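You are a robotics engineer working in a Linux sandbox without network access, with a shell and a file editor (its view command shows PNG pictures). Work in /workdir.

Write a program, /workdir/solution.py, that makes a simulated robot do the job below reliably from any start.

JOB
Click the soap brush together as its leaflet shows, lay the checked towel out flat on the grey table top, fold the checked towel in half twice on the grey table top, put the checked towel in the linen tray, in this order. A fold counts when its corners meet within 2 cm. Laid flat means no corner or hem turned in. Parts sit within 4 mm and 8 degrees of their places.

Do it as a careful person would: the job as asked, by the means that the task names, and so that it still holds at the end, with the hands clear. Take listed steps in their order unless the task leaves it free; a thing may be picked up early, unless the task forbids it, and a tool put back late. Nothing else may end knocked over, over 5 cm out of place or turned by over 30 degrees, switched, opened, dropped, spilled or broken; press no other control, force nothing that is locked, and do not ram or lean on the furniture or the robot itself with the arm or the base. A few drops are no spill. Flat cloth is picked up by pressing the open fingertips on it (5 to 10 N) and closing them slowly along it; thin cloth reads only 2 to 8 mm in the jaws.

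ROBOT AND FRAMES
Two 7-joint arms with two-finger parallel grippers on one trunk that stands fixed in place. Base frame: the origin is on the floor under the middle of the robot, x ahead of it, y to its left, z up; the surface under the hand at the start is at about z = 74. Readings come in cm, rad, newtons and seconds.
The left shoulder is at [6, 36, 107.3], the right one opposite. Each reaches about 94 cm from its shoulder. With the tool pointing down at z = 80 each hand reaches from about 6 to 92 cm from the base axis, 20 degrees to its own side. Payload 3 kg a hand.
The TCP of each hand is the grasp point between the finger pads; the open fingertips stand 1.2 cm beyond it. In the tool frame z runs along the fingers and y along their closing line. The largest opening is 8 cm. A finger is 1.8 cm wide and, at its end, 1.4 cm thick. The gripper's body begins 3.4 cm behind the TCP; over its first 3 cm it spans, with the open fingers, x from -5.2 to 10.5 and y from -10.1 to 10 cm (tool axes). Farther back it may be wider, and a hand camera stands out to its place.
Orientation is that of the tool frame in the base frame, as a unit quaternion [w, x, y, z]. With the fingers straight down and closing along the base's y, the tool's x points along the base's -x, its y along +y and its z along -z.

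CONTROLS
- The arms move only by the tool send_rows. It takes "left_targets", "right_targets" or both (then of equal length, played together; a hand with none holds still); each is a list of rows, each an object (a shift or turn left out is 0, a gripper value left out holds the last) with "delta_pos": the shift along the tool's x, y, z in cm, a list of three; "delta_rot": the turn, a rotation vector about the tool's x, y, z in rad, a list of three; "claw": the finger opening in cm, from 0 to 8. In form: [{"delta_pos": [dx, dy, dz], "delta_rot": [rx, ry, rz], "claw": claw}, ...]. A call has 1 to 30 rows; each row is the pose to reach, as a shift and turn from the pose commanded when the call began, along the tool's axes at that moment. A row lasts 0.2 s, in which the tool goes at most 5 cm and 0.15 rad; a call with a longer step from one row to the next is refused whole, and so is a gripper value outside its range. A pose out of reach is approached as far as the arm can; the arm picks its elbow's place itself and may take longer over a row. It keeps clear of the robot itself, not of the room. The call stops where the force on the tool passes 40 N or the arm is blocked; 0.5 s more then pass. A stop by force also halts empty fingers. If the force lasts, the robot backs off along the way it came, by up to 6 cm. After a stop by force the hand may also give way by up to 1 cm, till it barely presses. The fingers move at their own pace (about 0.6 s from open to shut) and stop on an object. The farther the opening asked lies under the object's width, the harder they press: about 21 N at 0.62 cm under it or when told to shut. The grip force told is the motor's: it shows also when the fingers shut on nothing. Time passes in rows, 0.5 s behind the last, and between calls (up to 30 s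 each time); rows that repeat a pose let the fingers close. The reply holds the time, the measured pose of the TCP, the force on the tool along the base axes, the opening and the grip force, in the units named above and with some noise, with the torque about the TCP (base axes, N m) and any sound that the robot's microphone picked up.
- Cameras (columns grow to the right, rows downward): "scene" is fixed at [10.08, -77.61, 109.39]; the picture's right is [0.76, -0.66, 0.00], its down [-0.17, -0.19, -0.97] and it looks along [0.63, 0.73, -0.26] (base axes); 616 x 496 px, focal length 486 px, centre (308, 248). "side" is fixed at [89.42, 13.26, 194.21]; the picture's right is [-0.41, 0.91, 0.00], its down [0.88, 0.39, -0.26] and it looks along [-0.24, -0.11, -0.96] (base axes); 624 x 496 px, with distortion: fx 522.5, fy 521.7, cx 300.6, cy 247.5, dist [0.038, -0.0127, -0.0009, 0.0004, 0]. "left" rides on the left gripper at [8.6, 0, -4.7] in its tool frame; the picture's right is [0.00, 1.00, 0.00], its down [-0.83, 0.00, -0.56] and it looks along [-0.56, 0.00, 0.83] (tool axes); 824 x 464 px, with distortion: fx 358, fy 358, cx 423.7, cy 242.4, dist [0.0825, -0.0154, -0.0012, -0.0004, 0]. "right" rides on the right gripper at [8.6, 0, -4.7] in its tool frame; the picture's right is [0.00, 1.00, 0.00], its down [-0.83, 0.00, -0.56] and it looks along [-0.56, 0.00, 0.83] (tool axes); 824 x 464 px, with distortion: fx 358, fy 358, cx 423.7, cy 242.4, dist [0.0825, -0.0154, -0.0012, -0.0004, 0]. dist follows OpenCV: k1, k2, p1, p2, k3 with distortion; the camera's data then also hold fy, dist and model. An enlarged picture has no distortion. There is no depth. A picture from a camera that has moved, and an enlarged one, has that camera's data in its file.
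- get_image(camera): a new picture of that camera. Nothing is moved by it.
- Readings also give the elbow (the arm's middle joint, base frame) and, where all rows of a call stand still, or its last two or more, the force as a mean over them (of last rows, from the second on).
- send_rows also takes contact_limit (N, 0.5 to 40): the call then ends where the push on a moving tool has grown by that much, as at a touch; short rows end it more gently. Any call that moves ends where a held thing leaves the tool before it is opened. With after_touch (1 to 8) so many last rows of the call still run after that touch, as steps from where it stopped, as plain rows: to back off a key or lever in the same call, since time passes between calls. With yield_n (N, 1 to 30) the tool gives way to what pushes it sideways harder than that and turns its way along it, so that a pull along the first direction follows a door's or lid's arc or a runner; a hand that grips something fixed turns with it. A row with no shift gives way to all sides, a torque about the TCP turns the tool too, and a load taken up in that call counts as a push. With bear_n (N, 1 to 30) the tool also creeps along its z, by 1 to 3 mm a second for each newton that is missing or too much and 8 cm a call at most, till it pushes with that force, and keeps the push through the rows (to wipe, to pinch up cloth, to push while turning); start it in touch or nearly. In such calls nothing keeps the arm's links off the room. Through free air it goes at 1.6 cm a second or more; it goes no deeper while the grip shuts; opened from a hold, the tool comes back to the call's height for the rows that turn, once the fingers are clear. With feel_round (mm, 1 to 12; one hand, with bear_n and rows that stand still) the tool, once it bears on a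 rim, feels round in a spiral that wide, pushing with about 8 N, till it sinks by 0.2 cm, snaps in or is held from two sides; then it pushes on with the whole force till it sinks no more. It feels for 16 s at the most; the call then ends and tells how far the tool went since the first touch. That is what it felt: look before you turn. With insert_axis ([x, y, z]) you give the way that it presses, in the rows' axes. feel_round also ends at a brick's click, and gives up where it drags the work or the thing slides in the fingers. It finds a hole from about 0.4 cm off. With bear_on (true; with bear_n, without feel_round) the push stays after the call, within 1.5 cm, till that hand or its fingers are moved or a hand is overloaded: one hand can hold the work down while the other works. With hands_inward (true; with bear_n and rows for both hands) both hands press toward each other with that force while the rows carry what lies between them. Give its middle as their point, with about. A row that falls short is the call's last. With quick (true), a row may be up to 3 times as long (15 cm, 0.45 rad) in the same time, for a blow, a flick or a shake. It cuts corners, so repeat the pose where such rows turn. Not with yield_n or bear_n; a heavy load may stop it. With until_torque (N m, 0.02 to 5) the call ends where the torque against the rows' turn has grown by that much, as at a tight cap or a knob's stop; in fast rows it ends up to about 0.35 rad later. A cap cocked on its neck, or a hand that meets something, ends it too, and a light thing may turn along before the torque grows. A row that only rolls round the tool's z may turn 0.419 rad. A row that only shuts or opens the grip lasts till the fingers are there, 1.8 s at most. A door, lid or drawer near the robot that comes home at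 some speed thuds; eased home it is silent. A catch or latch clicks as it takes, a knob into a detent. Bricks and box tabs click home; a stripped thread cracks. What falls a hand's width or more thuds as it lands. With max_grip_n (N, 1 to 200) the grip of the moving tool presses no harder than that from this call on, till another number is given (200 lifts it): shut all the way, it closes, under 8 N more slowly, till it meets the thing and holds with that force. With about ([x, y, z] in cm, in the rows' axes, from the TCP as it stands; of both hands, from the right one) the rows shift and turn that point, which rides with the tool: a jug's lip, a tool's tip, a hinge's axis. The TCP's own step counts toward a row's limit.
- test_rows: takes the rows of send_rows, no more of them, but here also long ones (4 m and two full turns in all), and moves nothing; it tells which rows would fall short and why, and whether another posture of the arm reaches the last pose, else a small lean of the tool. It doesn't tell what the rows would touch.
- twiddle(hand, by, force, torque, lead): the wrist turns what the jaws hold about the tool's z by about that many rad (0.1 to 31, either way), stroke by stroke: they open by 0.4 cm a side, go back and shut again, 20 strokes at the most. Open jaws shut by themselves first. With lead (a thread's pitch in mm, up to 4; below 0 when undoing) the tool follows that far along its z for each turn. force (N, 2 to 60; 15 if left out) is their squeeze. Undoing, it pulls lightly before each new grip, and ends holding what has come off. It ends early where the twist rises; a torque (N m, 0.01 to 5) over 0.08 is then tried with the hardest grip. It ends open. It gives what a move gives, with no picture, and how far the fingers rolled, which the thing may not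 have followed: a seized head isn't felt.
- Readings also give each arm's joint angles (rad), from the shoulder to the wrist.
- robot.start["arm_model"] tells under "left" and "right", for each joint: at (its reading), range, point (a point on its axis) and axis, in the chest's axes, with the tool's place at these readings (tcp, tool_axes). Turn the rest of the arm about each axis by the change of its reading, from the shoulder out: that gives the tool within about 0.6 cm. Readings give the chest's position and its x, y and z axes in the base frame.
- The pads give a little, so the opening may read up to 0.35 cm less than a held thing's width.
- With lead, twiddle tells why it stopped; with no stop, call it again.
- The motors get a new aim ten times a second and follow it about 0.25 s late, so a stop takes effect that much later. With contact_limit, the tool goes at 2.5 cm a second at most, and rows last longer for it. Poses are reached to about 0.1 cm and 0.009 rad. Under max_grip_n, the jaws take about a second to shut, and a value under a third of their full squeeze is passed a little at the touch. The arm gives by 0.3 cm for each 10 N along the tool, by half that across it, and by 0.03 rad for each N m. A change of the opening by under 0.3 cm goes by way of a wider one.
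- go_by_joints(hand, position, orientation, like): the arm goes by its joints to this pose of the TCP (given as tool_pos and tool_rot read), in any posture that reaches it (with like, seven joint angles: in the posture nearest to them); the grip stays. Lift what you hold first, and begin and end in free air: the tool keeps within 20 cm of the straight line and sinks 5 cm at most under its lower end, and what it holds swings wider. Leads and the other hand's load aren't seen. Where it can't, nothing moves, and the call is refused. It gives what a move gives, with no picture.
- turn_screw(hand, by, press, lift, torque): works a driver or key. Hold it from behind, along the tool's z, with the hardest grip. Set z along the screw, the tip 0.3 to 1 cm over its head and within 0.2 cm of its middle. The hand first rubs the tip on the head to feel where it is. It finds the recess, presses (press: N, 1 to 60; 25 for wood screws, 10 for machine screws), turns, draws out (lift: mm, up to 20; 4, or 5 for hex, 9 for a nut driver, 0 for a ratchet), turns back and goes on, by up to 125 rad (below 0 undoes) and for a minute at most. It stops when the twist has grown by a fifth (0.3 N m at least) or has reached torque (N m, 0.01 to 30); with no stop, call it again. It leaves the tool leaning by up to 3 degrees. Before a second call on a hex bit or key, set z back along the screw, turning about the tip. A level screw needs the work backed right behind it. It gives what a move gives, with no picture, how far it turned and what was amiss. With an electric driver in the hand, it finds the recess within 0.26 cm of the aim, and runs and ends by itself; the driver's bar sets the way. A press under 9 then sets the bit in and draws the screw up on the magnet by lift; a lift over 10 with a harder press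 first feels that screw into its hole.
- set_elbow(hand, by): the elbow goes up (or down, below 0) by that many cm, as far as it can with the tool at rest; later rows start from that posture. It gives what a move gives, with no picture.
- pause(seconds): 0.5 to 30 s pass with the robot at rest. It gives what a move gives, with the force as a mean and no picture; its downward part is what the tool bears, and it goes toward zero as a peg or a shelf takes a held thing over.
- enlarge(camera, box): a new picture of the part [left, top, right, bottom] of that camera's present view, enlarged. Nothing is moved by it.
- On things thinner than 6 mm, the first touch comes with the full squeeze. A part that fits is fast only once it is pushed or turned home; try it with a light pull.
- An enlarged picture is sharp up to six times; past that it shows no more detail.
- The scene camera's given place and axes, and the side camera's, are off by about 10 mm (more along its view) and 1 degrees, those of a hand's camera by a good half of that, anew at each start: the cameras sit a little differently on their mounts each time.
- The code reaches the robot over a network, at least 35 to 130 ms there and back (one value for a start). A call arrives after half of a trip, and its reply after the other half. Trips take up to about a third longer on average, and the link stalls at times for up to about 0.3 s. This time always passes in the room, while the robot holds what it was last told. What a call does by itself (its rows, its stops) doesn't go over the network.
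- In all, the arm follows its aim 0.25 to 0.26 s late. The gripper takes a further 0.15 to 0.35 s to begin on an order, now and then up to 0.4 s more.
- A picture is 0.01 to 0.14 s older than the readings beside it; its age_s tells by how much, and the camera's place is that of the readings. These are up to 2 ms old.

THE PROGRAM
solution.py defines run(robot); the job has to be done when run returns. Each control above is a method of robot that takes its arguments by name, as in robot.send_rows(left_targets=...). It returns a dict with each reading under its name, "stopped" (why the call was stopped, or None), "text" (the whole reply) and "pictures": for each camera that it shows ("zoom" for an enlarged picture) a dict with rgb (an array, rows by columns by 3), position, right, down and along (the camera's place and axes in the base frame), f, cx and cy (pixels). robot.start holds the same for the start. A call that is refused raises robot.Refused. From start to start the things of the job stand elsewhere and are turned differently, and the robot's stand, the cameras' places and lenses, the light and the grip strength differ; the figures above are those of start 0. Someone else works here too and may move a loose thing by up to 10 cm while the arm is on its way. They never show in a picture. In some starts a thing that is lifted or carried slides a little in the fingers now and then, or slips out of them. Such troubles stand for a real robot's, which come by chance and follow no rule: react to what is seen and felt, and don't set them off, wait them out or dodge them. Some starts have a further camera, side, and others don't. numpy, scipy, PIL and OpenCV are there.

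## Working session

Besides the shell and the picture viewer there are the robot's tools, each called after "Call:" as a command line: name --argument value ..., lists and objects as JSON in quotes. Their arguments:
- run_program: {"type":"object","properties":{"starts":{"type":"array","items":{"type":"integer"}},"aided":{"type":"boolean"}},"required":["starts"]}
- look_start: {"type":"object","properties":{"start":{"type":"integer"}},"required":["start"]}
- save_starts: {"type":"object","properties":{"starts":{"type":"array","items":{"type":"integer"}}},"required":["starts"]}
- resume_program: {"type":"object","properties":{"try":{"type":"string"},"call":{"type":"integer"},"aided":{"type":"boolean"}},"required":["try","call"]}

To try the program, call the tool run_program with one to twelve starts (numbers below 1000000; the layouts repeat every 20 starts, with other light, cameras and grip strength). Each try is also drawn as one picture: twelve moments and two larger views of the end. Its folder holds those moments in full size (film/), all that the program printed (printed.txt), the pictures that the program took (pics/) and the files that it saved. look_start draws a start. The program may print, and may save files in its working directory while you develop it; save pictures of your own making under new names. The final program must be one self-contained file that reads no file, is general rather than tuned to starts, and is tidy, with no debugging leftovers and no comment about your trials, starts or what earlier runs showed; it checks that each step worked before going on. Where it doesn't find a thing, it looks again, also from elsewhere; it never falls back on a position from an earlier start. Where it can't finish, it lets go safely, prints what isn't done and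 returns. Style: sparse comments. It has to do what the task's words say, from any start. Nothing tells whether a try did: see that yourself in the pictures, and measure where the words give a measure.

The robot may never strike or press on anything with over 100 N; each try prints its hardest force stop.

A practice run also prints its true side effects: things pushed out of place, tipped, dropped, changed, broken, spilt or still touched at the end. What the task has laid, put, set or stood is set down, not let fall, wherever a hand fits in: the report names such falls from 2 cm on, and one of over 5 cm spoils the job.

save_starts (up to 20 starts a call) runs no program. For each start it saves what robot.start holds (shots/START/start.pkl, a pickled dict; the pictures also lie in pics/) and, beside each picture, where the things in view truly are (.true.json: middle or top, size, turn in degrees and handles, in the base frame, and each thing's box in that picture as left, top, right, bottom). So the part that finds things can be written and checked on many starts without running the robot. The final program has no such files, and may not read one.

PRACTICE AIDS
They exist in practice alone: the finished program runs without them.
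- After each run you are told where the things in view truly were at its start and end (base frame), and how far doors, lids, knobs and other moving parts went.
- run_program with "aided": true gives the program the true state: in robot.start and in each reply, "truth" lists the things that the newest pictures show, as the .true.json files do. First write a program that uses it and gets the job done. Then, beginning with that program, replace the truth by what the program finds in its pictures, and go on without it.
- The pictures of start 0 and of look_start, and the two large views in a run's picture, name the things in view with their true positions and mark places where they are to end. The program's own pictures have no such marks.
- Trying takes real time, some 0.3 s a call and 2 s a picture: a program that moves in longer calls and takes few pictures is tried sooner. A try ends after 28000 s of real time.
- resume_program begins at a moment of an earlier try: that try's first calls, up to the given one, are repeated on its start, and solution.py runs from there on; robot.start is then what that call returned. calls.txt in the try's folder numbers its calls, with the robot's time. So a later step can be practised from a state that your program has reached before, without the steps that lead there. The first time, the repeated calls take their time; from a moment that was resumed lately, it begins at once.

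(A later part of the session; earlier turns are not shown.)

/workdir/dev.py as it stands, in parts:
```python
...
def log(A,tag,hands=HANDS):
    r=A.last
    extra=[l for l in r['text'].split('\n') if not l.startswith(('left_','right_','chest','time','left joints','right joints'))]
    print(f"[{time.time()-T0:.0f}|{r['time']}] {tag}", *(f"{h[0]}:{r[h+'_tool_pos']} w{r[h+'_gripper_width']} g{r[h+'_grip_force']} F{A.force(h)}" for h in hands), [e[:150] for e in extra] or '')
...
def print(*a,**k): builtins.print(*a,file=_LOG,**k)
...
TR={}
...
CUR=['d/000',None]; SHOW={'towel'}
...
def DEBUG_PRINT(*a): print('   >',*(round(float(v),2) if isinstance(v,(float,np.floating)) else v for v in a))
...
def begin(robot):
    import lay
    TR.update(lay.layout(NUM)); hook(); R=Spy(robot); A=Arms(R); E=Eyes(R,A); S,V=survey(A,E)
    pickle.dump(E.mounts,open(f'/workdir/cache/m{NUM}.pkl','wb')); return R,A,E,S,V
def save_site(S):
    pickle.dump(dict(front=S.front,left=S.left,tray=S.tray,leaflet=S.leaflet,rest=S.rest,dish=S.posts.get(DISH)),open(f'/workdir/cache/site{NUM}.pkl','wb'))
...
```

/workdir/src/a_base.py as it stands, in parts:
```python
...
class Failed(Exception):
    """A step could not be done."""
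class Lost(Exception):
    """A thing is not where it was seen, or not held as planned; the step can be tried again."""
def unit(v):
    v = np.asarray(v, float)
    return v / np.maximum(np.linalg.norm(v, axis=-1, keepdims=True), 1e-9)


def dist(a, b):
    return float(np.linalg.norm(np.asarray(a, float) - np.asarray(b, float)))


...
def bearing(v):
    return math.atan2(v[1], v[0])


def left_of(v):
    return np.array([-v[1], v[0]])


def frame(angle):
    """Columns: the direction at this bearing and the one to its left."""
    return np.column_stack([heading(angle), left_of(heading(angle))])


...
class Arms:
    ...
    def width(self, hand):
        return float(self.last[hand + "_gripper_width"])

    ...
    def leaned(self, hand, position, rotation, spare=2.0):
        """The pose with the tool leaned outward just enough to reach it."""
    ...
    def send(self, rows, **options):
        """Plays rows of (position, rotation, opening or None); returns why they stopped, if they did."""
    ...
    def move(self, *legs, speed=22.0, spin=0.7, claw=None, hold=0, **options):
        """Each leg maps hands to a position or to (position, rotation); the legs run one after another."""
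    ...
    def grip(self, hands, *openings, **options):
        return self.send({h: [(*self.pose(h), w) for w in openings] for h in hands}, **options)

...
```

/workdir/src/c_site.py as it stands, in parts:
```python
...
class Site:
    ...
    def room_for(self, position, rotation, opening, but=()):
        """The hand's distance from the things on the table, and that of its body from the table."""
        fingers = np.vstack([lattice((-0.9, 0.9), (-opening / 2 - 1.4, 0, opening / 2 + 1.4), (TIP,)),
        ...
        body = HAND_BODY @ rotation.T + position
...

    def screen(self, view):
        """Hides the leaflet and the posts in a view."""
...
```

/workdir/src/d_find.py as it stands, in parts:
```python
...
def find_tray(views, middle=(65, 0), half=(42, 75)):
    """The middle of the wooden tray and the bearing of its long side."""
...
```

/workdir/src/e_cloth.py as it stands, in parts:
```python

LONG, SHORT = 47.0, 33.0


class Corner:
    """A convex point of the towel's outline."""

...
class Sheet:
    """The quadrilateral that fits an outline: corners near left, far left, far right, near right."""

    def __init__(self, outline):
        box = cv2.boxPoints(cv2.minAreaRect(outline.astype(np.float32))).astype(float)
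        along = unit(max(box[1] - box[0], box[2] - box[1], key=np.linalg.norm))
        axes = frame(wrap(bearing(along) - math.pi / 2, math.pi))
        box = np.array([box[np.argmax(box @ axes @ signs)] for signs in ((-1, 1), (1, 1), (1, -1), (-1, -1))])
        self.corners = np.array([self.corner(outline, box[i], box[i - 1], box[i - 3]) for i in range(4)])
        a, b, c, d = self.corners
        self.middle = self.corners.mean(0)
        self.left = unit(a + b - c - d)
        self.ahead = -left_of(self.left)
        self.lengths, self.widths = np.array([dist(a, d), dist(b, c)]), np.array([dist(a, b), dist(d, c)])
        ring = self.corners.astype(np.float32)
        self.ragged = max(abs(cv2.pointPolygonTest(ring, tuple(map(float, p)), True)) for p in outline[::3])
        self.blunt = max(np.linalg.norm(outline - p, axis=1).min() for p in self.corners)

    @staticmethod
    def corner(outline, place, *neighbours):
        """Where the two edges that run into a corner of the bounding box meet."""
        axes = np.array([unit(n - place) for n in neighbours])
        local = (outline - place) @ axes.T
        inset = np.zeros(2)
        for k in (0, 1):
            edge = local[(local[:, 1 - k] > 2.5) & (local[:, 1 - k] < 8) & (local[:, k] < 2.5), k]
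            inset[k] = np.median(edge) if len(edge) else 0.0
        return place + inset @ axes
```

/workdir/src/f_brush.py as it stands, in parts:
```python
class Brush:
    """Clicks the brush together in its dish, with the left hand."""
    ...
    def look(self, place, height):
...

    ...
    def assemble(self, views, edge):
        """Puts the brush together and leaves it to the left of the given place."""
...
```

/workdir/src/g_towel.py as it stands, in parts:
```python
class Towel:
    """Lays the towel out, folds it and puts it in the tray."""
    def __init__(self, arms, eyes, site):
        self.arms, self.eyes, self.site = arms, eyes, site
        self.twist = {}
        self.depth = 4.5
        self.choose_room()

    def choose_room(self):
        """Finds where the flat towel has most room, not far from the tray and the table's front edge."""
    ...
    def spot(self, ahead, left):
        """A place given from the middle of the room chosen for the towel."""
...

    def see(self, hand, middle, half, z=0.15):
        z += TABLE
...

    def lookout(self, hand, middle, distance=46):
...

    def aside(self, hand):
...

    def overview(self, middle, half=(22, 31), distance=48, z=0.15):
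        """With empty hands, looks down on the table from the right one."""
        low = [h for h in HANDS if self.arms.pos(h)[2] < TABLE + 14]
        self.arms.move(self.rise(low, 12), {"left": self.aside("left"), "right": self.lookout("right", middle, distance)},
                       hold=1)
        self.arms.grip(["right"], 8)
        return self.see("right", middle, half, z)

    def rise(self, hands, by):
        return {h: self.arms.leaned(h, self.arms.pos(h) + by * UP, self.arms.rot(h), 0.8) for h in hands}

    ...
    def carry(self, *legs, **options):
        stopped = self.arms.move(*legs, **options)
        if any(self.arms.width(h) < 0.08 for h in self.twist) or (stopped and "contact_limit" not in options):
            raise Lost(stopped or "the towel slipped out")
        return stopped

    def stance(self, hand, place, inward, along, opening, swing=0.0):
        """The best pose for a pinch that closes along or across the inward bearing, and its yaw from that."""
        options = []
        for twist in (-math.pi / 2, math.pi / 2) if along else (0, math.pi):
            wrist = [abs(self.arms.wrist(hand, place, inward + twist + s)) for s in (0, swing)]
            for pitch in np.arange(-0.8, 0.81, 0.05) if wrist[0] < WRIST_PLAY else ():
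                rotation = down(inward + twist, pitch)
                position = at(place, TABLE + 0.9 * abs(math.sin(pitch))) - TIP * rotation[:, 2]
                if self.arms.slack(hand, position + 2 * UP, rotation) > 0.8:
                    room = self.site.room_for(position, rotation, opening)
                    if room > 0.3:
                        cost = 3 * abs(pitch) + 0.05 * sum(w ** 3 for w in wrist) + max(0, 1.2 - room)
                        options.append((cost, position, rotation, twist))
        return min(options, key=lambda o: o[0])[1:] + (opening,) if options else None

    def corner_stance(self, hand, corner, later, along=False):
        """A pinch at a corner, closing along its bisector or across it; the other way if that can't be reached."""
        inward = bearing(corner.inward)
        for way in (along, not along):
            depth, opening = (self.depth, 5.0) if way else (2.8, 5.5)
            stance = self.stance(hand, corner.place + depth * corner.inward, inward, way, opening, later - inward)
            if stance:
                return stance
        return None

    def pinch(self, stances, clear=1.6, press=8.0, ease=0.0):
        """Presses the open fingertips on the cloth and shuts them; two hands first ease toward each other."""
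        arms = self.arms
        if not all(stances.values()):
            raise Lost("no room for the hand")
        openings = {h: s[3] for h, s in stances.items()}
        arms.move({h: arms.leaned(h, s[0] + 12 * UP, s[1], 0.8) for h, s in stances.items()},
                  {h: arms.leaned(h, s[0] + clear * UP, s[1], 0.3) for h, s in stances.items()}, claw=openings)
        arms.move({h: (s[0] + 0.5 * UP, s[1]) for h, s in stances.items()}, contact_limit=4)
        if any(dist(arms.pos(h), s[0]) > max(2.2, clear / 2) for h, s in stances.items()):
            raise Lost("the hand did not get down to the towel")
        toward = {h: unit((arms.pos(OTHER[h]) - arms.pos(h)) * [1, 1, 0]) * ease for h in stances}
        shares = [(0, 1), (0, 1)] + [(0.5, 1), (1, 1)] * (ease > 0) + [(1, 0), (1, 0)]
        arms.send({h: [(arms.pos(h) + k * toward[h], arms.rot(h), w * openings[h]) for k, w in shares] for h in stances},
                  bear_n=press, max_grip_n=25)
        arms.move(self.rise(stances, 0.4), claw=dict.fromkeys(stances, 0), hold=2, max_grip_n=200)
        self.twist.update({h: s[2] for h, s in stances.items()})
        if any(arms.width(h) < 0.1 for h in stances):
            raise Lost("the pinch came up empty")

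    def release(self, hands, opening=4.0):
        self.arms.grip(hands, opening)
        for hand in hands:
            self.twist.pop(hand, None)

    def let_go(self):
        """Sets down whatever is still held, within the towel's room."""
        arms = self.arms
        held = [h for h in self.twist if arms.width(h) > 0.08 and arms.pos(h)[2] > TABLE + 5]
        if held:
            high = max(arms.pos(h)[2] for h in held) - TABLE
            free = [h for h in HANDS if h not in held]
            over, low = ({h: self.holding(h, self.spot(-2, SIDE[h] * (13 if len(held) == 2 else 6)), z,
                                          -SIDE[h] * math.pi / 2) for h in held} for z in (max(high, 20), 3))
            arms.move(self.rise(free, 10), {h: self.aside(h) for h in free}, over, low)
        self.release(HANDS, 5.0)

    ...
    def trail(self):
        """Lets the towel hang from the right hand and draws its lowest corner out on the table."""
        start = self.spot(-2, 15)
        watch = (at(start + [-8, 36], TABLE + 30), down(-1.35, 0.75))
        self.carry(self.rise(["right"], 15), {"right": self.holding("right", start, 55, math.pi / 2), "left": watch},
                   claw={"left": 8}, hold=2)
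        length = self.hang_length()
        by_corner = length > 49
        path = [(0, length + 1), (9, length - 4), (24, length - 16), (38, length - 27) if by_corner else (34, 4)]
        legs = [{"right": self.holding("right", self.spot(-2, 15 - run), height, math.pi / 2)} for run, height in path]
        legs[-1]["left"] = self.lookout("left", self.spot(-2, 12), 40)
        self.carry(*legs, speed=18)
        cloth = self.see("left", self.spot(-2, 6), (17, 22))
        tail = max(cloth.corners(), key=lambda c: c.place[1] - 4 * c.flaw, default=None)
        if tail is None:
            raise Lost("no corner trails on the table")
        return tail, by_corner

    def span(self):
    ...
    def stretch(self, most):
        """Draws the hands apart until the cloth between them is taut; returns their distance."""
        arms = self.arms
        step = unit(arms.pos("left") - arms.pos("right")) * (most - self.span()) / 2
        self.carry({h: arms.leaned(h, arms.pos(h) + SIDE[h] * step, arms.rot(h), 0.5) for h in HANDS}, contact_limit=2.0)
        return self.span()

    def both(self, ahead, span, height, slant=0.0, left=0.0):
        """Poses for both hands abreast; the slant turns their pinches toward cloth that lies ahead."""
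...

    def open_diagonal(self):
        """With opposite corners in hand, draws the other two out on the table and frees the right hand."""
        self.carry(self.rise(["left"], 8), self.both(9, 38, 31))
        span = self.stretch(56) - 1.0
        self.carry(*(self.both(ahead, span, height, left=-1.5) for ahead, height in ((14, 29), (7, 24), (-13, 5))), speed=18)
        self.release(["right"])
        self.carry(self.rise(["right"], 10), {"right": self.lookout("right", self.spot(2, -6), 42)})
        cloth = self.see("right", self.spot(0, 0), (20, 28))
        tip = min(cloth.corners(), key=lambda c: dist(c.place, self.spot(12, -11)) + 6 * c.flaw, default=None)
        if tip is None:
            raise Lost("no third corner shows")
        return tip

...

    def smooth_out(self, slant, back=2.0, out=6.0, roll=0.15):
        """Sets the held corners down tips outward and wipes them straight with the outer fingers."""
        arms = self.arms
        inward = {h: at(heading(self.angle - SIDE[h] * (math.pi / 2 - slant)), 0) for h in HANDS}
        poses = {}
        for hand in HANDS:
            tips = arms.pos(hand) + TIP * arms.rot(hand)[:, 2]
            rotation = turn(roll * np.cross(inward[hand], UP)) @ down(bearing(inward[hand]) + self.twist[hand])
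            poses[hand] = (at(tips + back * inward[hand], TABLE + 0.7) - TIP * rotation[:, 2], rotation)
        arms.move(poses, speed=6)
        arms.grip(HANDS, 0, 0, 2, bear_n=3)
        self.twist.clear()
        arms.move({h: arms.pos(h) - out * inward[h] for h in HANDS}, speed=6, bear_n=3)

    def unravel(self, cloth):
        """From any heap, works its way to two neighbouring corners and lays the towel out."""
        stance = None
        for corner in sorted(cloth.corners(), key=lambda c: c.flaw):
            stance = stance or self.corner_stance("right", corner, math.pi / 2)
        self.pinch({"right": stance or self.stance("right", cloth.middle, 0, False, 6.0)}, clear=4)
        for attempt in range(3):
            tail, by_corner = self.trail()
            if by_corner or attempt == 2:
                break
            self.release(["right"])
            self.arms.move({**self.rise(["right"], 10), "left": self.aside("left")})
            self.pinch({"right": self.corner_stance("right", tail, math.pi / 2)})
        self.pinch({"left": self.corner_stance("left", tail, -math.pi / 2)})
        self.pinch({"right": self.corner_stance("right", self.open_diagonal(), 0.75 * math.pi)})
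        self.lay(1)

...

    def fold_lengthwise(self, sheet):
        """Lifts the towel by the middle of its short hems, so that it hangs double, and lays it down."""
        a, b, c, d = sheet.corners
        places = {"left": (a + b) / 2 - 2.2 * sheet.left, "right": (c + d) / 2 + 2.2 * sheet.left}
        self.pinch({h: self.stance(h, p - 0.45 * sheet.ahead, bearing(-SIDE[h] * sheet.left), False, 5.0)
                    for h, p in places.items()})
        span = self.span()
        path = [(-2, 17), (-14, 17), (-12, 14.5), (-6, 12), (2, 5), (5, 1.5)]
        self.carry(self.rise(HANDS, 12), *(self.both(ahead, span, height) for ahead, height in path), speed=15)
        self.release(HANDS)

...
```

```bash
cd /workdir && grep -h -B1 -E "pinch.*(passed|40 N|blocked|backed)" runs/0{19,20,21}_*/log.txt | cut -c1-230; echo; grep -h -E "pinch<unravel" runs/020_*/log.txt | grep -E "w(0|1)\.[0-9]+ g" | sed -E 's/\[[0-9]+\|[0-9.]+\] pinch<unravel//' | cut -c1-60 | awk 'NR%2==1' | paste - - - | head -30
```

```text
     sheet mid [65.32  3.84] L[23.51 22.59] W[18.73 16.88] rag 3.9 blunt 5.6 area 371
32 [38|42.5] pinch<unravel r:[67.8,-7.4,79.2] w5.5 g0 F[1,0,0] stops so far: 1, the hardest at 40 N
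33 [40|44.5] pinch<unravel r:[67.5,-7.3,75.7] w5.5 g0 F[-1,0,0] stops so far: 1, the hardest at 40 N
34 [51|50.7] pinch<unravel r:[67.6,-7.2,75.4] w0.29 g3 F[2,-1,7] stops so far: 1, the hardest at 40 N
35 [54|51.9] pinch<unravel r:[67.5,-7.2,75.4] w0.29 g3 F[0,1,3] stops so far: 1, the hardest at 40 N
--
     sheet mid [57.66  5.56] L[25.63 26.59] W[15.17 14.51] rag 4.4 blunt 5.1 area 338
40 [89|65.8] pinch<unravel l:[59.4,17.1,76.6] w5.5 g0 F[0,0,1] stops so far: 1, the hardest at 40 N
41 [91|66.7] pinch<unravel l:[59.6,17.2,75.8] w5.5 g0 F[0,1,0] stops so far: 1, the hardest at 40 N
42 [97|69.3] pinch<unravel l:[59.7,17.2,75.5] w0.19 g22 F[0,0,8] stops so far: 1, the hardest at 40 N
43 [99|70.5] pinch<unravel l:[59.7,17.2,75.6] w0.19 g21 F[1,-1,3] stops so far: 1, the hardest at 40 N
--
     sheet mid [56.34  8.53] L[47.19 49.48] W[22.52 22.5 ] rag 9.4 blunt 13.4 area 683
50 [136|90.0] pinch<unravel r:[65.0,0.4,77.0] w5.47 g0 F[0,1,0] stops so far: 1, the hardest at 40 N
51 [138|91.1] pinch<unravel r:[64.7,0.0,75.6] w5.47 g0 F[0,1,0] stops so far: 1, the hardest at 40 N
52 [143|93.9] pinch<unravel r:[64.8,0.2,75.4] w0.27 g21 F[-1,0,9] stops so far: 1, the hardest at 40 N
53 [145|95.1] pinch<unravel r:[64.6,0.0,75.4] w0.27 g21 F[0,1,3] stops so far: 1, the hardest at 40 N
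--
     sheet mid [60.94  8.7 ] L[46.11 44.73] W[32.96 32.77] rag 5.3 blunt 6.1 area 1285
61 [182|115.3] pinch<unravel r:[47.1,-9.2,79.3] w5.51 g0 F[1,0,1] stops so far: 1, the hardest at 40 N
62 [183|117.4] pinch<unravel r:[47.6,-9.1,75.5] w5.51 g0 F[0,0,0] stops so far: 1, the hardest at 40 N
63 [193|123.6] pinch<unravel r:[47.6,-9.0,75.4] w0.3 g6 F[2,-1,9] stops so far: 1, the hardest at 40 N
64 [196|124.8] pinch<unravel r:[47.5,-9.1,75.5] w0.3 g5 F[0,0,1] stops so far: 1, the hardest at 40 N
--
     sheet mid [56.51  3.78] L[23.14 22.01] W[14.63 16.22] rag 3.5 blunt 4.6 area 299
69 [231|138.6] pinch<unravel l:[54.2,14.0,76.7] w5.52 g0 F[0,0,0] stops so far: 1, the hardest at 40 N
70 [233|139.7] pinch<unravel l:[54.1,13.5,75.6] w5.52 g0 F[0,0,0] stops so far: 1, the hardest at 40 N
71 [238|142.7] pinch<unravel l:[54.3,13.5,75.4] w0.28 g14 F[0,0,9] stops so far: 1, the hardest at 40 N
72 [241|143.8] pinch<unravel l:[54.2,13.5,75.4] w0.27 g14 F[0,0,1] stops so far: 1, the hardest at 40 N
--
     sheet mid [53.87  9.92] L[50.3  53.23] W[17.87 17.88] rag 7.7 blunt 11.2 area 692
79 [296|166.8] pinch<unravel r:[53.1,23.4,92.4] w5.52 g0 F[0,0,0] right hand out of reach, approached as far as the arm can: row 23 (row 23: the arm would meet the other arm; s stops so far: 1, the hardest at 40 N
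80 [297|167.6] pinch<unravel r:[53.2,23.4,92.3] w5.52 g0 F[0,0,0] right hand out of reach, approached as far as the arm can: row 1 (row 1: the arm would meet the other arm; sho stops so far: 1, the hardest at 40 N
--
     sheet mid [52.44  2.82] L[39.62 40.78] W[17.64 19.83] rag 6.7 blunt 10.1 area 590
87 [332|189.8] pinch<unravel r:[59.1,20.6,87.1] w5.51 g0 F[0,0,0] stops so far: 1, the hardest at 40 N
88 [333|190.9] pinch<unravel r:[58.9,20.6,78.9] w5.51 g0 F[0,0,-1] stops so far: 1, the hardest at 40 N
89 [338|192.8] pinch<unravel r:[59.1,20.4,75.8] w5.51 g0 F[0,-1,0] stops so far: 1, the hardest at 40 N
90 [350|196.2] pinch<unravel r:[59.2,20.6,75.4] w0.42 g21 F[-2,-1,9] stops so far: 1, the hardest at 40 N
91 [354|197.4] pinch<unravel r:[59.1,20.5,75.4] w0.42 g21 F[-1,-2,4] stops so far: 1, the hardest at 40 N
--
97 [404|212.8] unravel l:[37.5,54.4,110.2] w7.94 g0 F[0,0,0] r:[59.4,-10.3,89.2] w3.97 g0 F[0,0,0] stops so far: 1, the hardest at 40 N
98 [408|218.0] pinch<unravel r:[62.0,19.3,76.7] w5.46 g0 F[0,1,1] stops so far: 1, the hardest at 40 N
99 [410|219.2] pinch<unravel r:[62.1,19.5,75.6] w5.46 g0 F[1,-1,0] stops so far: 1, the hardest at 40 N
100 [419|223.2] pinch<unravel r:[62.2,19.5,75.4] w0.29 g21 F[0,0,8] stops so far: 1, the hardest at 40 N
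101 [421|224.4] pinch<unravel r:[62.1,19.5,75.4] w0.29 g21 F[-1,0,4] stops so far: 1, the hardest at 40 N
--
     sheet mid [63.3   7.67] L[30.95 30.04] W[15.65 17.29] rag 5.6 blunt 7.7 area 422
106 [462|239.4] pinch<unravel l:[66.0,21.2,77.0] w5.55 g0 F[0,0,-1] stops so far: 1, the hardest at 40 N
107 [465|240.5] pinch<unravel l:[66.2,21.0,75.6] w5.55 g0 F[0,0,0] stops so far: 1, the hardest at 40 N
108 [471|243.6] pinch<unravel l:[66.2,21.0,75.4] w1.06 g21 F[-1,0,9] stops so far: 1, the hardest at 40 N
109 [474|244.8] pinch<unravel l:[66.1,21.0,75.4] w1.05 g20 F[0,0,0] stops so far: 1, the hardest at 40 N
--
     sheet mid [55.68  7.05] L[52.3 54. ] W[21.   20.82] rag 10.4 blunt 16.2 area 709
116 [514|265.7] pinch<unravel r:[63.3,1.7,77.2] w5.44 g0 F[0,0,0] stops so far: 1, the hardest at 40 N
117 [515|266.9] pinch<unravel r:[63.4,2.1,75.6] w5.44 g0 F[1,0,0] stops so far: 1, the hardest at 40 N
118 [525|273.1] pinch<unravel r:[63.5,2.2,75.4] w0.42 g3 F[-1,-1,7] stops so far: 1, the hardest at 40 N
119 [528|274.9] pinch<unravel r:[63.4,2.1,75.4] w0.26 g21 F[0,-1,3] stops so far: 1, the hardest at 40 N
--
67 [223|124.6] pinch<unravel r:[39.7,-26.1,75.6] w5.49 g0 F[-1,0,0]
68 [226|126.6] pinch<unravel r:[39.7,-26.0,75.4] w1.99 g0 F[1,2,-1] stops so far: 1, the hardest at 40 N stopped in row 3 (right hand): the force on the tool passed its limit at 40 N (the readings are from after the
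69 [229|128.2] pinch<unravel r:[39.7,-26.1,75.6] w0.25 g35 F[0,0,0] stops so far: 1, the hardest at 40 N
--
     sheet mid [49.23 -7.1 ] L[25.28 25.51] W[19.36 18.62] rag 5.1 blunt 7.1 area 370
74 [260|140.3] pinch<unravel l:[44.7,3.7,76.7] w5.51 g0 F[0,0,1] stops so far: 1, the hardest at 40 N
75 [262|141.2] pinch<unravel l:[44.7,3.6,75.7] w5.51 g0 F[0,0,0] stops so far: 1, the hardest at 40 N
76 [269|144.4] pinch<unravel l:[44.7,3.5,75.2] w0.45 g25 F[0,1,1] stops so far: 2, the hardest at 40 N stopped in row 3 (left hand): the force on the tool passed its limit at 40 N (the readings are from after the 
77 [272|145.6] pinch<unravel l:[44.6,3.5,75.6] w0.3 g35 F[1,0,0] stops so far: 2, the hardest at 40 N
--
     sheet mid [45.67 -4.86] L[52.02 53.71] W[23.83 23.17] rag 9.9 blunt 14.2 area 862
84 [326|165.5] pinch<unravel r:[52.7,-14.7,77.0] w5.42 g0 F[-1,0,0] stops so far: 2, the hardest at 40 N
85 [329|166.6] pinch<unravel r:[52.7,-14.8,76.7] w5.42 g0 F[-1,1,2] stops so far: 2, the hardest at 40 N touch
86 [337|169.9] pinch<unravel r:[52.8,-14.7,75.5] w1.13 g23 F[-1,0,6] stops so far: 2, the hardest at 40 N
87 [341|171.1] pinch<unravel r:[52.7,-14.8,75.6] w1.11 g21 F[0,-1,2] stops so far: 2, the hardest at 40 N
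--
     sheet mid [53.14 -4.37] L[43.65 42.12] W[29.36 27.09] rag 14.2 blunt 22.8 area 675
95 [383|190.2] pinch<unravel r:[44.2,-24.2,79.2] w5.49 g0 F[0,0,0] stops so far: 2, the hardest at 40 N
96 [384|192.1] pinch<unravel r:[44.4,-24.4,75.6] w5.49 g0 F[0,0,0] stops so far: 2, the hardest at 40 N
97 [391|196.1] pinch<unravel r:[44.4,-24.4,75.4] w0.25 g22 F[-1,-1,8] stops so far: 2, the hardest at 40 N
98 [394|197.3] pinch<unravel r:[44.4,-24.4,75.5] w0.23 g35 F[1,0,1] stops so far: 2, the hardest at 40 N
--
     sheet mid [45.58 -6.78] L[25.52 26.56] W[17.11 17.87] rag 6.3 blunt 8.1 area 379
103 [430|211.0] pinch<unravel l:[43.2,3.8,76.9] w5.47 g0 F[0,0,0] stops so far: 2, the hardest at 40 N
104 [432|212.0] pinch<unravel l:[43.4,3.9,75.6] w5.47 g0 F[0,-1,0] stops so far: 2, the hardest at 40 N
105 [441|216.5] pinch<unravel l:[43.4,3.8,75.4] w0.24 g21 F[-2,0,9] stops so far: 2, the hardest at 40 N
106 [443|217.6] pinch<unravel l:[43.4,3.9,75.4] w0.23 g35 F[0,-1,1] stops so far: 2, the hardest at 40 N
--
     sheet mid [45.66 -2.85] L[49.4  51.07] W[24.15 22.94] rag 9.4 blunt 13.6 area 824
113 [486|237.9] pinch<unravel r:[54.4,-10.7,76.7] w5.53 g0 F[0,0,1] stops so far: 2, the hardest at 40 N
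114 [488|238.9] pinch<unravel r:[54.5,-10.8,75.8] w5.53 g0 F[0,-1,0] stops so far: 2, the hardest at 40 N
115 [495|242.7] pinch<unravel r:[54.6,-10.8,75.4] w0.26 g22 F[-2,-1,9] stops so far: 2, the hardest at 40 N
116 [497|243.9] pinch<unravel r:[54.5,-10.8,75.4] w0.24 g35 F[0,-1,1] stops so far: 2, the hardest at 40 N
--
     sheet mid [68.27 -1.6 ] L[21.22 21.4 ] W[18.07 18.51] rag 3.3 blunt 4.4 area 352
19 [24|36.6] pinch<unravel r:[63.7,-10.3,79.3] w5.48 g0 F[0,0,1] stops so far: 1, the hardest at 40 N
20 [26|38.6] pinch<unravel r:[63.8,-10.4,75.6] w5.48 g0 F[0,0,0] stops so far: 1, the hardest at 40 N
21 [34|42.5] pinch<unravel r:[63.9,-10.4,75.4] w0.39 g24 F[1,2,7] stops so far: 1, the hardest at 40 N
22 [36|43.7] pinch<unravel r:[63.8,-10.4,75.4] w0.35 g39 F[-1,0,3] stops so far: 1, the hardest at 40 N
--
     sheet mid [59.43  6.72] L[26.26 27.28] W[13.52 14.97] rag 5.7 blunt 5.7 area 319
27 [74|58.7] pinch<unravel l:[61.6,18.4,77.0] w5.5 g0 F[0,0,1] stops so far: 1, the hardest at 40 N
28 [76|59.7] pinch<unravel l:[61.6,18.4,75.9] w5.5 g0 F[0,1,0] stops so far: 1, the hardest at 40 N
29 [85|63.6] pinch<unravel l:[61.8,18.6,75.6] w0.24 g24 F[-1,0,8] stops so far: 1, the hardest at 40 N
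30 [87|64.8] pinch<unravel l:[61.7,18.6,75.6] w0.23 g40 F[-1,0,1] stops so far: 1, the hardest at 40 N
--
     sheet mid [62.7  11.21] L[43.53 46.19] W[24.38 24.51] rag 11.7 blunt 16.9 area 670
37 [150|85.3] pinch<unravel r:[72.2,-0.1,76.7] w5.46 g0 F[1,0,-1] stops so far: 1, the hardest at 40 N
38 [152|86.4] pinch<unravel r:[72.1,-0.5,75.7] w5.46 g0 F[-1,0,0] stops so far: 1, the hardest at 40 N
39 [161|90.3] pinch<unravel r:[72.2,-0.4,75.4] w0.27 g24 F[-1,-1,8] stops so far: 1, the hardest at 40 N
40 [164|91.5] pinch<unravel r:[72.2,-0.4,75.4] w0.25 g39 F[1,0,3] stops so far: 1, the hardest at 40 N
--
     sheet mid [67.47 10.17] L[44.35 43.27] W[32.8  31.74] rag 4.8 blunt 4.8 area 1301
48 [201|112.6] pinch<unravel r:[52.3,-8.9,79.1] w5.47 g0 F[0,0,1] stops so far: 1, the hardest at 40 N
49 [202|114.6] pinch<unravel r:[52.2,-8.9,75.7] w5.47 g0 F[-1,1,0] stops so far: 1, the hardest at 40 N
50 [210|118.5] pinch<unravel r:[52.2,-8.8,75.4] w0.26 g24 F[-1,0,7] stops so far: 1, the hardest at 40 N
51 [214|119.6] pinch<unravel r:[52.2,-8.9,75.4] w0.23 g39 F[1,0,0] stops so far: 1, the hardest at 40 N
--
     sheet mid [63.39  4.84] L[22.58 23.41] W[17.5  17.38] rag 5.4 blunt 8.0 area 332
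56 [250|133.9] pinch<unravel l:[59.2,14.1,76.8] w5.56 g0 F[0,0,0] stops so far: 1, the hardest at 40 N
57 [252|134.9] pinch<unravel l:[59.2,14.0,75.7] w5.56 g0 F[0,0,0] stops so far: 1, the hardest at 40 N
58 [259|138.8] pinch<unravel l:[59.4,13.9,75.4] w0.28 g23 F[-1,-2,9] stops so far: 1, the hardest at 40 N
59 [262|140.0] pinch<unravel l:[59.3,14.0,75.4] w0.25 g39 F[1,-2,3] stops so far: 1, the hardest at 40 N
--
     sheet mid [60.96 11.4 ] L[48.25 51.82] W[21.06 21.15] rag 9.7 blunt 14.5 area 685
66 [310|161.2] pinch<unravel r:[66.6,-1.5,76.8] w5.52 g0 F[0,0,0] stops so far: 1, the hardest at 40 N
67 [312|162.2] pinch<unravel r:[66.6,-1.5,76.7] w5.52 g0 F[0,-1,2] stops so far: 1, the hardest at 40 N touch
68 [320|166.3] pinch<unravel r:[66.7,-1.4,75.4] w0.34 g24 F[-1,0,7] stops so far: 1, the hardest at 40 N
69 [323|167.5] pinch<unravel r:[66.6,-1.5,75.5] w0.3 g39 F[-1,0,2] stops so far: 1, the hardest at 40 N
--
     sheet mid [66.5   7.83] L[46.49 44.21] W[30.37 30.07] rag 2.3 blunt 2.4 area 1429
77 [367|191.2] pinch<lay_again l:[52.2,28.6,76.9] w4.98 g0 F[0,0,0] r:[57.6,-12.5,76.8] w4.99 g0 F[0,1,1] stops so far: 1, the hardest at 40 N
78 [371|192.2] pinch<lay_again l:[52.0,28.5,75.6] w4.98 g0 F[1,-1,0] r:[57.4,-12.4,75.6] w4.99 g0 F[0,0,0] stops so far: 1, the hardest at 40 N
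79 [386|196.3] pinch<lay_again l:[52.3,26.8,75.4] w0.22 g24 F[-1,-1,10] r:[57.3,-10.8,75.4] w0.29 g24 F[0,-1,9] stops so far: 1, the hardest at 40 N
80 [394|198.2] pinch<lay_again l:[52.3,26.9,75.4] w0.21 g38 F[0,0,0] r:[57.2,-10.9,75.4] w0.27 g39 F[0,0,2] stops so far: 1, the hardest at 40 N
--
70 [391|190.3] pinch<unravel l:[63.1,23.0,75.8] w5.49 g0 F[-1,-1,0]
71 [395|192.3] pinch<unravel l:[63.1,23.1,75.2] w1.97 g0 F[0,0,1] stops so far: 1, the hardest at 40 N stopped in row 3 (left hand): the force on the tool passed its limit at 40 N (the readings are from after the 
72 [398|193.5] pinch<unravel l:[63.2,23.1,75.5] w0.36 g41 F[1,0,0] stops so far: 1, the hardest at 40 N
--
     sheet mid [56.86  9.68] L[52.56 55.86] W[23.1  21.26] rag 10.7 blunt 16.7 area 740
79 [457|214.0] pinch<unravel r:[63.6,2.6,76.8] w5.5 g0 F[0,0,-1] stops so far: 1, the hardest at 40 N
80 [460|215.0] pinch<unravel r:[63.6,2.6,75.6] w5.5 g0 F[0,0,1] stops so far: 1, the hardest at 40 N
81 [472|219.1] pinch<unravel r:[63.7,2.7,75.4] w0.25 g25 F[1,-1,8] stops so far: 1, the hardest at 40 N
82 [475|220.3] pinch<unravel r:[63.6,2.7,75.4] w0.25 g41 F[0,0,3] stops so far: 1, the hardest at 40 N
--
36 [152|231.4] pinch<lay_again l:[52.5,22.3,91.0] w4.99 g0 F[-9,7,0] r:[57.1,13.7,91.5] w4.97 g0 F[9,-8,0] left hand out of reach, approached as far as the arm can: row 18 (row 18: the arm would meet the other arm; sh right hand o
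37 [153|232.2] pinch<lay_again l:[52.5,22.3,90.9] w4.99 g0 F[0,0,0] r:[57.1,13.7,91.4] w4.97 g0 F[1,0,0] left hand out of reach, approached as far as the arm can: row 1 (row 1: the arm would meet the other arm; shor right hand out

34  r:[67.6,-7.2,75.4] w0.29 g3 F[2,-1,7] stops so far: 1, t	42  l:[59.7,17.2,75.5] w0.19 g22 F[0,0,8] stops so far: 1, t	52  r:[64.8,0.2,75.4] w0.27 g21 F[-1,0,9] stops so far: 1, t
63  r:[47.6,-9.0,75.4] w0.3 g6 F[2,-1,9] stops so far: 1, th	71  l:[54.3,13.5,75.4] w0.28 g14 F[0,0,9] stops so far: 1, t	90  r:[59.2,20.6,75.4] w0.42 g21 F[-2,-1,9] stops so far: 1,
100  r:[62.2,19.5,75.4] w0.29 g21 F[0,0,8] stops so far: 1, 	108  l:[66.2,21.0,75.4] w1.06 g21 F[-1,0,9] stops so far: 1,	118  r:[63.5,2.2,75.4] w0.42 g3 F[-1,-1,7] stops so far: 1, 
39  r:[47.8,-15.7,75.4] w0.2 g21 F[0,1,9]	47  l:[54.6,2.5,75.4] w0.24 g22 F[1,0,8]	57  r:[52.0,-13.0,75.4] w0.28 g22 F[-1,0,9]
68  r:[39.7,-26.0,75.4] w1.99 g0 F[1,2,-1] stops so far: 1, 	76  l:[44.7,3.5,75.2] w0.45 g25 F[0,1,1] stops so far: 2, th	86  r:[52.8,-14.7,75.5] w1.13 g23 F[-1,0,6] stops so far: 2,
97  r:[44.4,-24.4,75.4] w0.25 g22 F[-1,-1,8] stops so far: 2	105  l:[43.4,3.8,75.4] w0.24 g21 F[-2,0,9] stops so far: 2, 	115  r:[54.6,-10.8,75.4] w0.26 g22 F[-2,-1,9] stops so far: 
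39  r:[59.2,-5.2,75.4] w0.29 g30 F[1,1,7]	49  r:[63.7,28.9,75.6] w0.32 g31 F[1,-1,8] right hand out of	59  r:[57.3,19.8,75.4] w0.89 g23 F[1,1,7]
69  l:[68.3,20.0,75.4] w0.21 g31 F[-1,-1,8]	79  r:[66.7,7.5,75.4] w0.25 g31 F[-1,-2,8]	90  r:[57.8,-8.3,75.4] w0.27 g31 F[2,0,7]
98  l:[65.6,23.8,75.5] w0.31 g31 F[-1,0,9]	108  r:[67.9,5.0,75.5] w0.35 g31 F[-1,-1,9]	44  r:[59.7,-15.3,75.4] w0.28 g23 F[0,0,8]
52  l:[53.2,8.5,75.4] w0.75 g19 F[1,0,10]	62  r:[55.1,-7.1,75.4] w0.26 g23 F[0,-2,8]	73  r:[42.9,-19.9,75.4] w0.28 g23 F[1,1,3]
81  l:[52.2,8.4,75.4] w0.26 g23 F[1,0,7]	91  r:[58.5,-10.3,75.4] w0.26 g22 F[-1,0,9]	21  r:[63.9,-10.4,75.4] w0.39 g24 F[1,2,7] stops so far: 1, 
29  l:[61.8,18.6,75.6] w0.24 g24 F[-1,0,8] stops so far: 1, 	39  r:[72.2,-0.4,75.4] w0.27 g24 F[-1,-1,8] stops so far: 1,	50  r:[52.2,-8.8,75.4] w0.26 g24 F[-1,0,7] stops so far: 1, 
58  l:[59.4,13.9,75.4] w0.28 g23 F[-1,-2,9] stops so far: 1,	68  r:[66.7,-1.4,75.4] w0.34 g24 F[-1,0,7] stops so far: 1, 	11  r:[74.7,0.0,75.4] w0.33 g25 F[2,1,8]
19  l:[59.0,18.1,75.2] w0.27 g25 F[-2,1,7]	29  r:[63.8,16.5,75.4] w0.23 g25 F[0,-2,6]	51  r:[63.6,2.2,75.5] w1.21 g23 F[0,2,8]
61  r:[62.0,21.2,75.5] w0.31 g26 F[2,0,7]	71  l:[63.1,23.1,75.2] w1.97 g0 F[0,0,1] stops so far: 1, th	81  r:[63.7,2.7,75.4] w0.25 g25 F[1,-1,8] stops so far: 1, t
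34  r:[56.7,-24.4,75.4] w0.26 g22 F[0,1,8]	42  l:[52.6,-0.0,75.4] w0.3 g25 F[0,-1,9]	52  r:[61.4,-13.2,75.4] w0.33 g6 F[2,0,8]
74  r:[65.5,16.7,75.4] w0.74 g4 F[1,0,7]	82  l:[43.7,3.4,75.4] w0.71 g4 F[0,0,8]	92  r:[60.3,-11.2,75.4] w0.28 g24 F[-2,-1,11]
39  r:[61.6,-7.8,75.6] w0.8 g22 F[-2,0,8]	49  r:[54.3,17.7,75.4] w0.26 g24 F[2,0,8]	57  l:[59.0,11.8,75.4] w0.25 g29 F[-1,-1,6]
67  r:[67.2,-1.0,75.4] w0.25 g29 F[-1,1,9]		
```

```bash
cd /workdir && python3 - <<'EOF'
s=open('src/g_towel.py').read()
def swap(a,b,new):
    global s
    i=s.index(a); j=s.index(b,i+1) if b else len(s); s=s[:i]+new+s[j:]
s=s.replace("        self.depth = 4.5\n","").replace("(self.depth, 5.0)","(4.5, 5.0)")
swap("    def overview","    def rise",'''    def stand_over(self, middle, distance=48):
        low = [h for h in HANDS if self.arms.pos(h)[2] < TABLE + 14]
        self.arms.move(self.rise(low, 12), {"left": self.aside("left"), "right": self.lookout("right", middle, distance)})
        self.arms.grip(["right"], 8)

    def find(self, expected):
        """Looks down on the towel with empty hands, first where it is expected."""
        for middle in (expected, self.room, self.site.tray[0], self.spot(0, 22), self.spot(-8, -15)):
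            for _ in range(2):
                self.stand_over(middle)
                cloth = self.see("right", middle, (23, 32), self.floor(middle) + 0.2)
                if cloth.area < 60 or dist(cloth.middle, middle) < (5 if cloth.area > 600 else 12):
                    break
                middle = cloth.middle
            if cloth.area > 60:
                return cloth
        raise Failed("the towel shows nowhere on the table")

    def floor(self, place):
        middle, angle = self.site.tray
        return TRAY_FLOOR * (np.abs((place - middle) @ frame(angle)) < TRAY_HALF - 5).all()

''')
s=s.replace("self.arms.width(h) < 0.08 for h in self.twist","self.arms.width(h) < EMPTY for h in self.twist").replace("arms.width(h) > 0.08 and","arms.width(h) > EMPTY and")
s=s.replace('''        options = []
        for twist in (-math.pi''','''        options, floor = [], self.floor(place)
        for twist in (-math.pi''').replace("position = at(place, TABLE + 0.9 * abs","position = at(place, TABLE + floor + 0.9 * abs").replace("room = self.site.room_for(position, rotation, opening)","room = self.site.room_for(position, rotation, opening, (\"tray\",) if floor else ())")
swap("    def pinch","    def release",'''    def pinch(self, stances, clear=1.6, press=8.0, ease=0.0):
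        """Presses the open fingertips on the cloth and shuts them; two hands first ease toward each other."""
        arms = self.arms
        if not all(stances.values()) or dist(*(stances[h][0] if h in stances else arms.pos(h) for h in HANDS)) < 24:
            raise Lost("no room for the hand")
        openings = {h: s[3] for h, s in stances.items()}
        self.carry({h: arms.leaned(h, s[0] + 12 * UP, s[1], 0.8) for h, s in stances.items()},
                   {h: arms.leaned(h, s[0] + clear * UP, s[1], 0.3) for h, s in stances.items()}, claw=openings)
        arms.move({h: (s[0] + 0.5 * UP, s[1]) for h, s in stances.items()}, contact_limit=4)
        if any(dist(arms.pos(h), s[0]) > max(2.2, clear / 2) for h, s in stances.items()):
            raise Lost("the hand did not get down to the towel")
        arms.grip(stances, None, None, None, bear_n=press)
        on_cloth = all(arms.pos(h)[2] > s[0][2] + 0.1 for h, s in stances.items())
        toward = {h: unit((arms.pos(OTHER[h]) - arms.pos(h)) * [1, 1, 0]) * ease for h in stances}
        shares = [(0.5, 1), (1, 1)] * (ease > 0) + [(1, 1), (1, 0), (1, 0)]
        arms.send({h: [(arms.pos(h) + k * toward[h], arms.rot(h), w * openings[h]) for k, w in shares] for h in stances},
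                  bear_n=press if on_cloth or ease else 3, max_grip_n=15)
        arms.move(self.rise(stances, 0.6), claw=dict.fromkeys(stances, 0), hold=2, max_grip_n=200)
        self.twist.update({h: s[2] for h, s in stances.items()})
        DEBUG_PRINT("pinched", on_cloth, *(f"{h[0]} {arms.width(h)}/{arms.last[h + '_grip_force']}" for h in stances))
        if any(arms.width(h) < EMPTY for h in stances):
            raise Lost("the pinch came up empty")

''')
swap("    def open_diagonal","    def smooth_out",'''    def open_diagonal(self, span):
        """With opposite corners in hand, draws the other two out on the table; the right hand takes one of them."""
        self.carry(*(self.both(ahead, span, height, left=-1.5) for ahead, height in ((15, 33), (13, 28), (7, 24))), speed=10)
        self.carry(self.both(-13, span, 5, left=-1.5), speed=16)
        self.release(["right"])
        self.carry(self.rise(["right"], 10), {"right": self.lookout("right", self.spot(2, -6), 42)})
        corners = self.see("right", self.spot(0, 0), (20, 28)).corners()
        tip = min(corners, key=lambda c: dist(c.place, self.spot(12, -11)) + 6 * c.flaw, default=None)
        DEBUG_PRINT("tip", tip and (tip.place - self.spot(12, -11), tip.flaw))
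        if tip is None or dist(tip.place, self.spot(12, -11)) > 16:
            raise Lost("no third corner shows")
        self.pinch({"right": self.corner_stance("right", tip, 0.75 * math.pi, True)})

    def lay(self, way):
        """Lifts the towel by two neighbouring corners and lays it out, moving ahead (1) or back (-1)."""
        slant, span = -way * math.pi / 4, np.clip(self.span() - 2, 25, 33)
        self.carry(self.rise(HANDS, 8), self.both(-way * 4, span, 40, slant), self.both(-way * 13, span, 40, slant))
        span = self.stretch(46) - 0.8
        path = [(-19, 34), (-16, 29), (-10, 25), (0, 15), (8.5, 6), (11.5, 3.5)]
        self.carry(*(self.both(way * ahead, span, height, slant) for ahead, height in path), speed=16)
        self.smooth_out(slant)

''')
swap("        self.pinch({\"right\": self.corner_stance(\"right\", self.open_diagonal()","    def fold_lengthwise",'''        self.carry(self.rise(["left"], 8), self.both(9, 33, 38))
        span = self.stretch(56) - 1.0
        if span > 44:
            self.open_diagonal(span)
        self.lay(1)

    def spread(self, cloth):
        """Lays the towel out anew, by the ends of a long hem if one lies open."""
        options = []
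        for pair in itertools.permutations(cloth.corners(), 2):
            hem = pair[0].place - pair[1].place
            inside = (cloth.outline - pair[0].place) @ left_of(unit(hem))
            if 41 < np.linalg.norm(hem) < LONG + 2 and hem[1] > 33 and min(inside.max(), -inside.min()) < 4:
                stances = {h: self.corner_stance(h, c, bearing(c.inward), True) for h, c in zip(HANDS, pair)}
                way = 1 if inside.mean() > 0 else -1
                if all(stances.values()):
                    options.append((sum(c.flaw for c in pair) + 0.3 * (LONG - np.linalg.norm(hem)) + 0.1 * way, stances, way))
        flaw, stances, way = min(options, key=lambda o: o[0], default=(math.inf, None, 0))
        DEBUG_PRINT("hems", [(round(o[0], 1), o[2]) for o in options])
        self.relays = self.relays + 1 if flaw < 3 and self.relays < 4 else 0
        if self.relays:
            self.pinch(stances, ease=1.6)
            self.lay(way)
        else:
            self.unravel(cloth)

''')
s=s.replace("        self.twist = {}\n","        self.twist = {}\n        self.relays = 0\n")
s=s.replace("        return self.span()\n","        DEBUG_PRINT(\"span\", self.span())\n        return self.span()\n")
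s=s.replace("        return tail, by_corner\n","        DEBUG_PRINT(\"hang\", length, \"tail\", tail.flaw)\n        return tail, by_corner\n")
s+='''
    def sight_tray(self):
        middle = self.site.tray[0]
        self.stand_over(middle)
        self.site.tray = find_tray([self.site.screen(self.eyes.look("right"))], middle, (34, 34)) or self.site.tray

    def stow(self):
        """Looks at the towel after every step, and does next what its shape calls for."""
        stage, misses, expected = -1, 0, self.spot(0, -8)
        for _ in range(ROUNDS):
            cloth = self.find(expected)
            sheet = Sheet(cloth.outline)
            stage = next((k for k, shape in enumerate(SHAPES[:stage + 2]) if misses < 2 and sheet.measures(*shape)), -1)
            DEBUG_STAGE(stage, sheet, self)
            if stage == 2 and self.floor(sheet.middle):
                return
            try:
                if stage < 0:
                    self.spread(cloth)
                else:
                    (self.fold_lengthwise, self.fold_across, self.put_in_tray)[stage](sheet)
                misses, expected = 0, self.site.tray[0] if stage == 2 else self.room
            except Lost as e:
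                DEBUG_PRINT("LOST", e)
                self.let_go()
                misses, expected = misses + 1, self.room
        raise Failed("the towel does not come to lie as it should")
'''
open('src/g_towel.py','w').write(s)
s=open('src/e_cloth.py').read()
s=s.replace("LONG, SHORT = 47.0, 33.0\n","LONG, SHORT = 47.0, 33.0\nSHAPES = ((LONG, SHORT), (LONG, SHORT / 2), (LONG / 2, SHORT / 2))\nEMPTY = 0.13\nROUNDS = 9\n")
s=s.replace('''    @staticmethod
    def corner(''','''    def measures(self, length, width):
        """Whether it is a neat oblong of this size."""
        return max(*np.abs(self.lengths - length), *np.abs(self.widths - width), self.ragged, self.blunt) < 1.5

    @staticmethod
    def corner(''')
open('src/e_cloth.py','w').write(s)
EOF
cat >> dev.py <<'EOF'
def DEBUG_STAGE(stage,h,T):
    t=TR.get('checked towel'); out=''
    if t:
        C=np.array(t['own_corners']); out=f"open {t['lies_open']} d01 {dist(C[0],C[1]):.1f} d23 {dist(C[2],C[3]):.1f} d03 {dist(C[0],C[3]):.1f} d12 {dist(C[1],C[2]):.1f} d02 {dist(C[0],C[2]):.1f} d13 {dist(C[1],C[3]):.1f}"
    print(f"STAGE {stage} @{CUR[0][2:5]} mid{(h.middle-T.room).round(1)} L{h.lengths.round(1)} W{h.widths.round(1)} rag {h.ragged:.1f} bl {h.blunt:.1f} | {out}")
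EOF
cat > solution.py <<'EOF'
exec(open('/workdir/dev.py').read())
@guarded
def run(robot):
    SHOW.clear(); R,A,E,S,V=begin(robot); B=Brush(A,E,S); T=Towel(A,E,S)
    B.assemble(V,T.spot(0,LONG/2)); save_site(S); print('RES calls',R.n); SHOW.add('towel')
    T.sight_tray(); T.choose_room(); print('RES room',T.room,round(T.angle,2),'front',S.front,'leaf',S.leaflet[0])
    T.stow()
EOF
cat > tw.sh <<'EOF'
#!/bin/bash
cd /workdir; for d in runs/$1_start${2:-*}; do echo "== $d $(tail -3 $d/log.txt | grep -oE '\[[0-9]+\|[0-9.]+\]' | tail -1)"; sed -n '/RES room/,$p' $d/log.txt | grep -E "^STAGE|^RES|   > |Error|Failed|reach|passed its" | sed -E 's/^([0-9]+) \[[^]]*\] ([a-z_<]*).*(out of reach|passed its limit).*/\1 \2 \3/; s/np.float64//g; s/(\.[0-9])[0-9]{3,}/\1/g; s/pinched True/p/; s/pinched False/pBARE/; s/^   > //' | tr -s ' ' | tr '\n' ';' | sed 's/STAGE/\n S/g'; echo; done
EOF
chmod +x tw.sh
```

```text
(no output)
```

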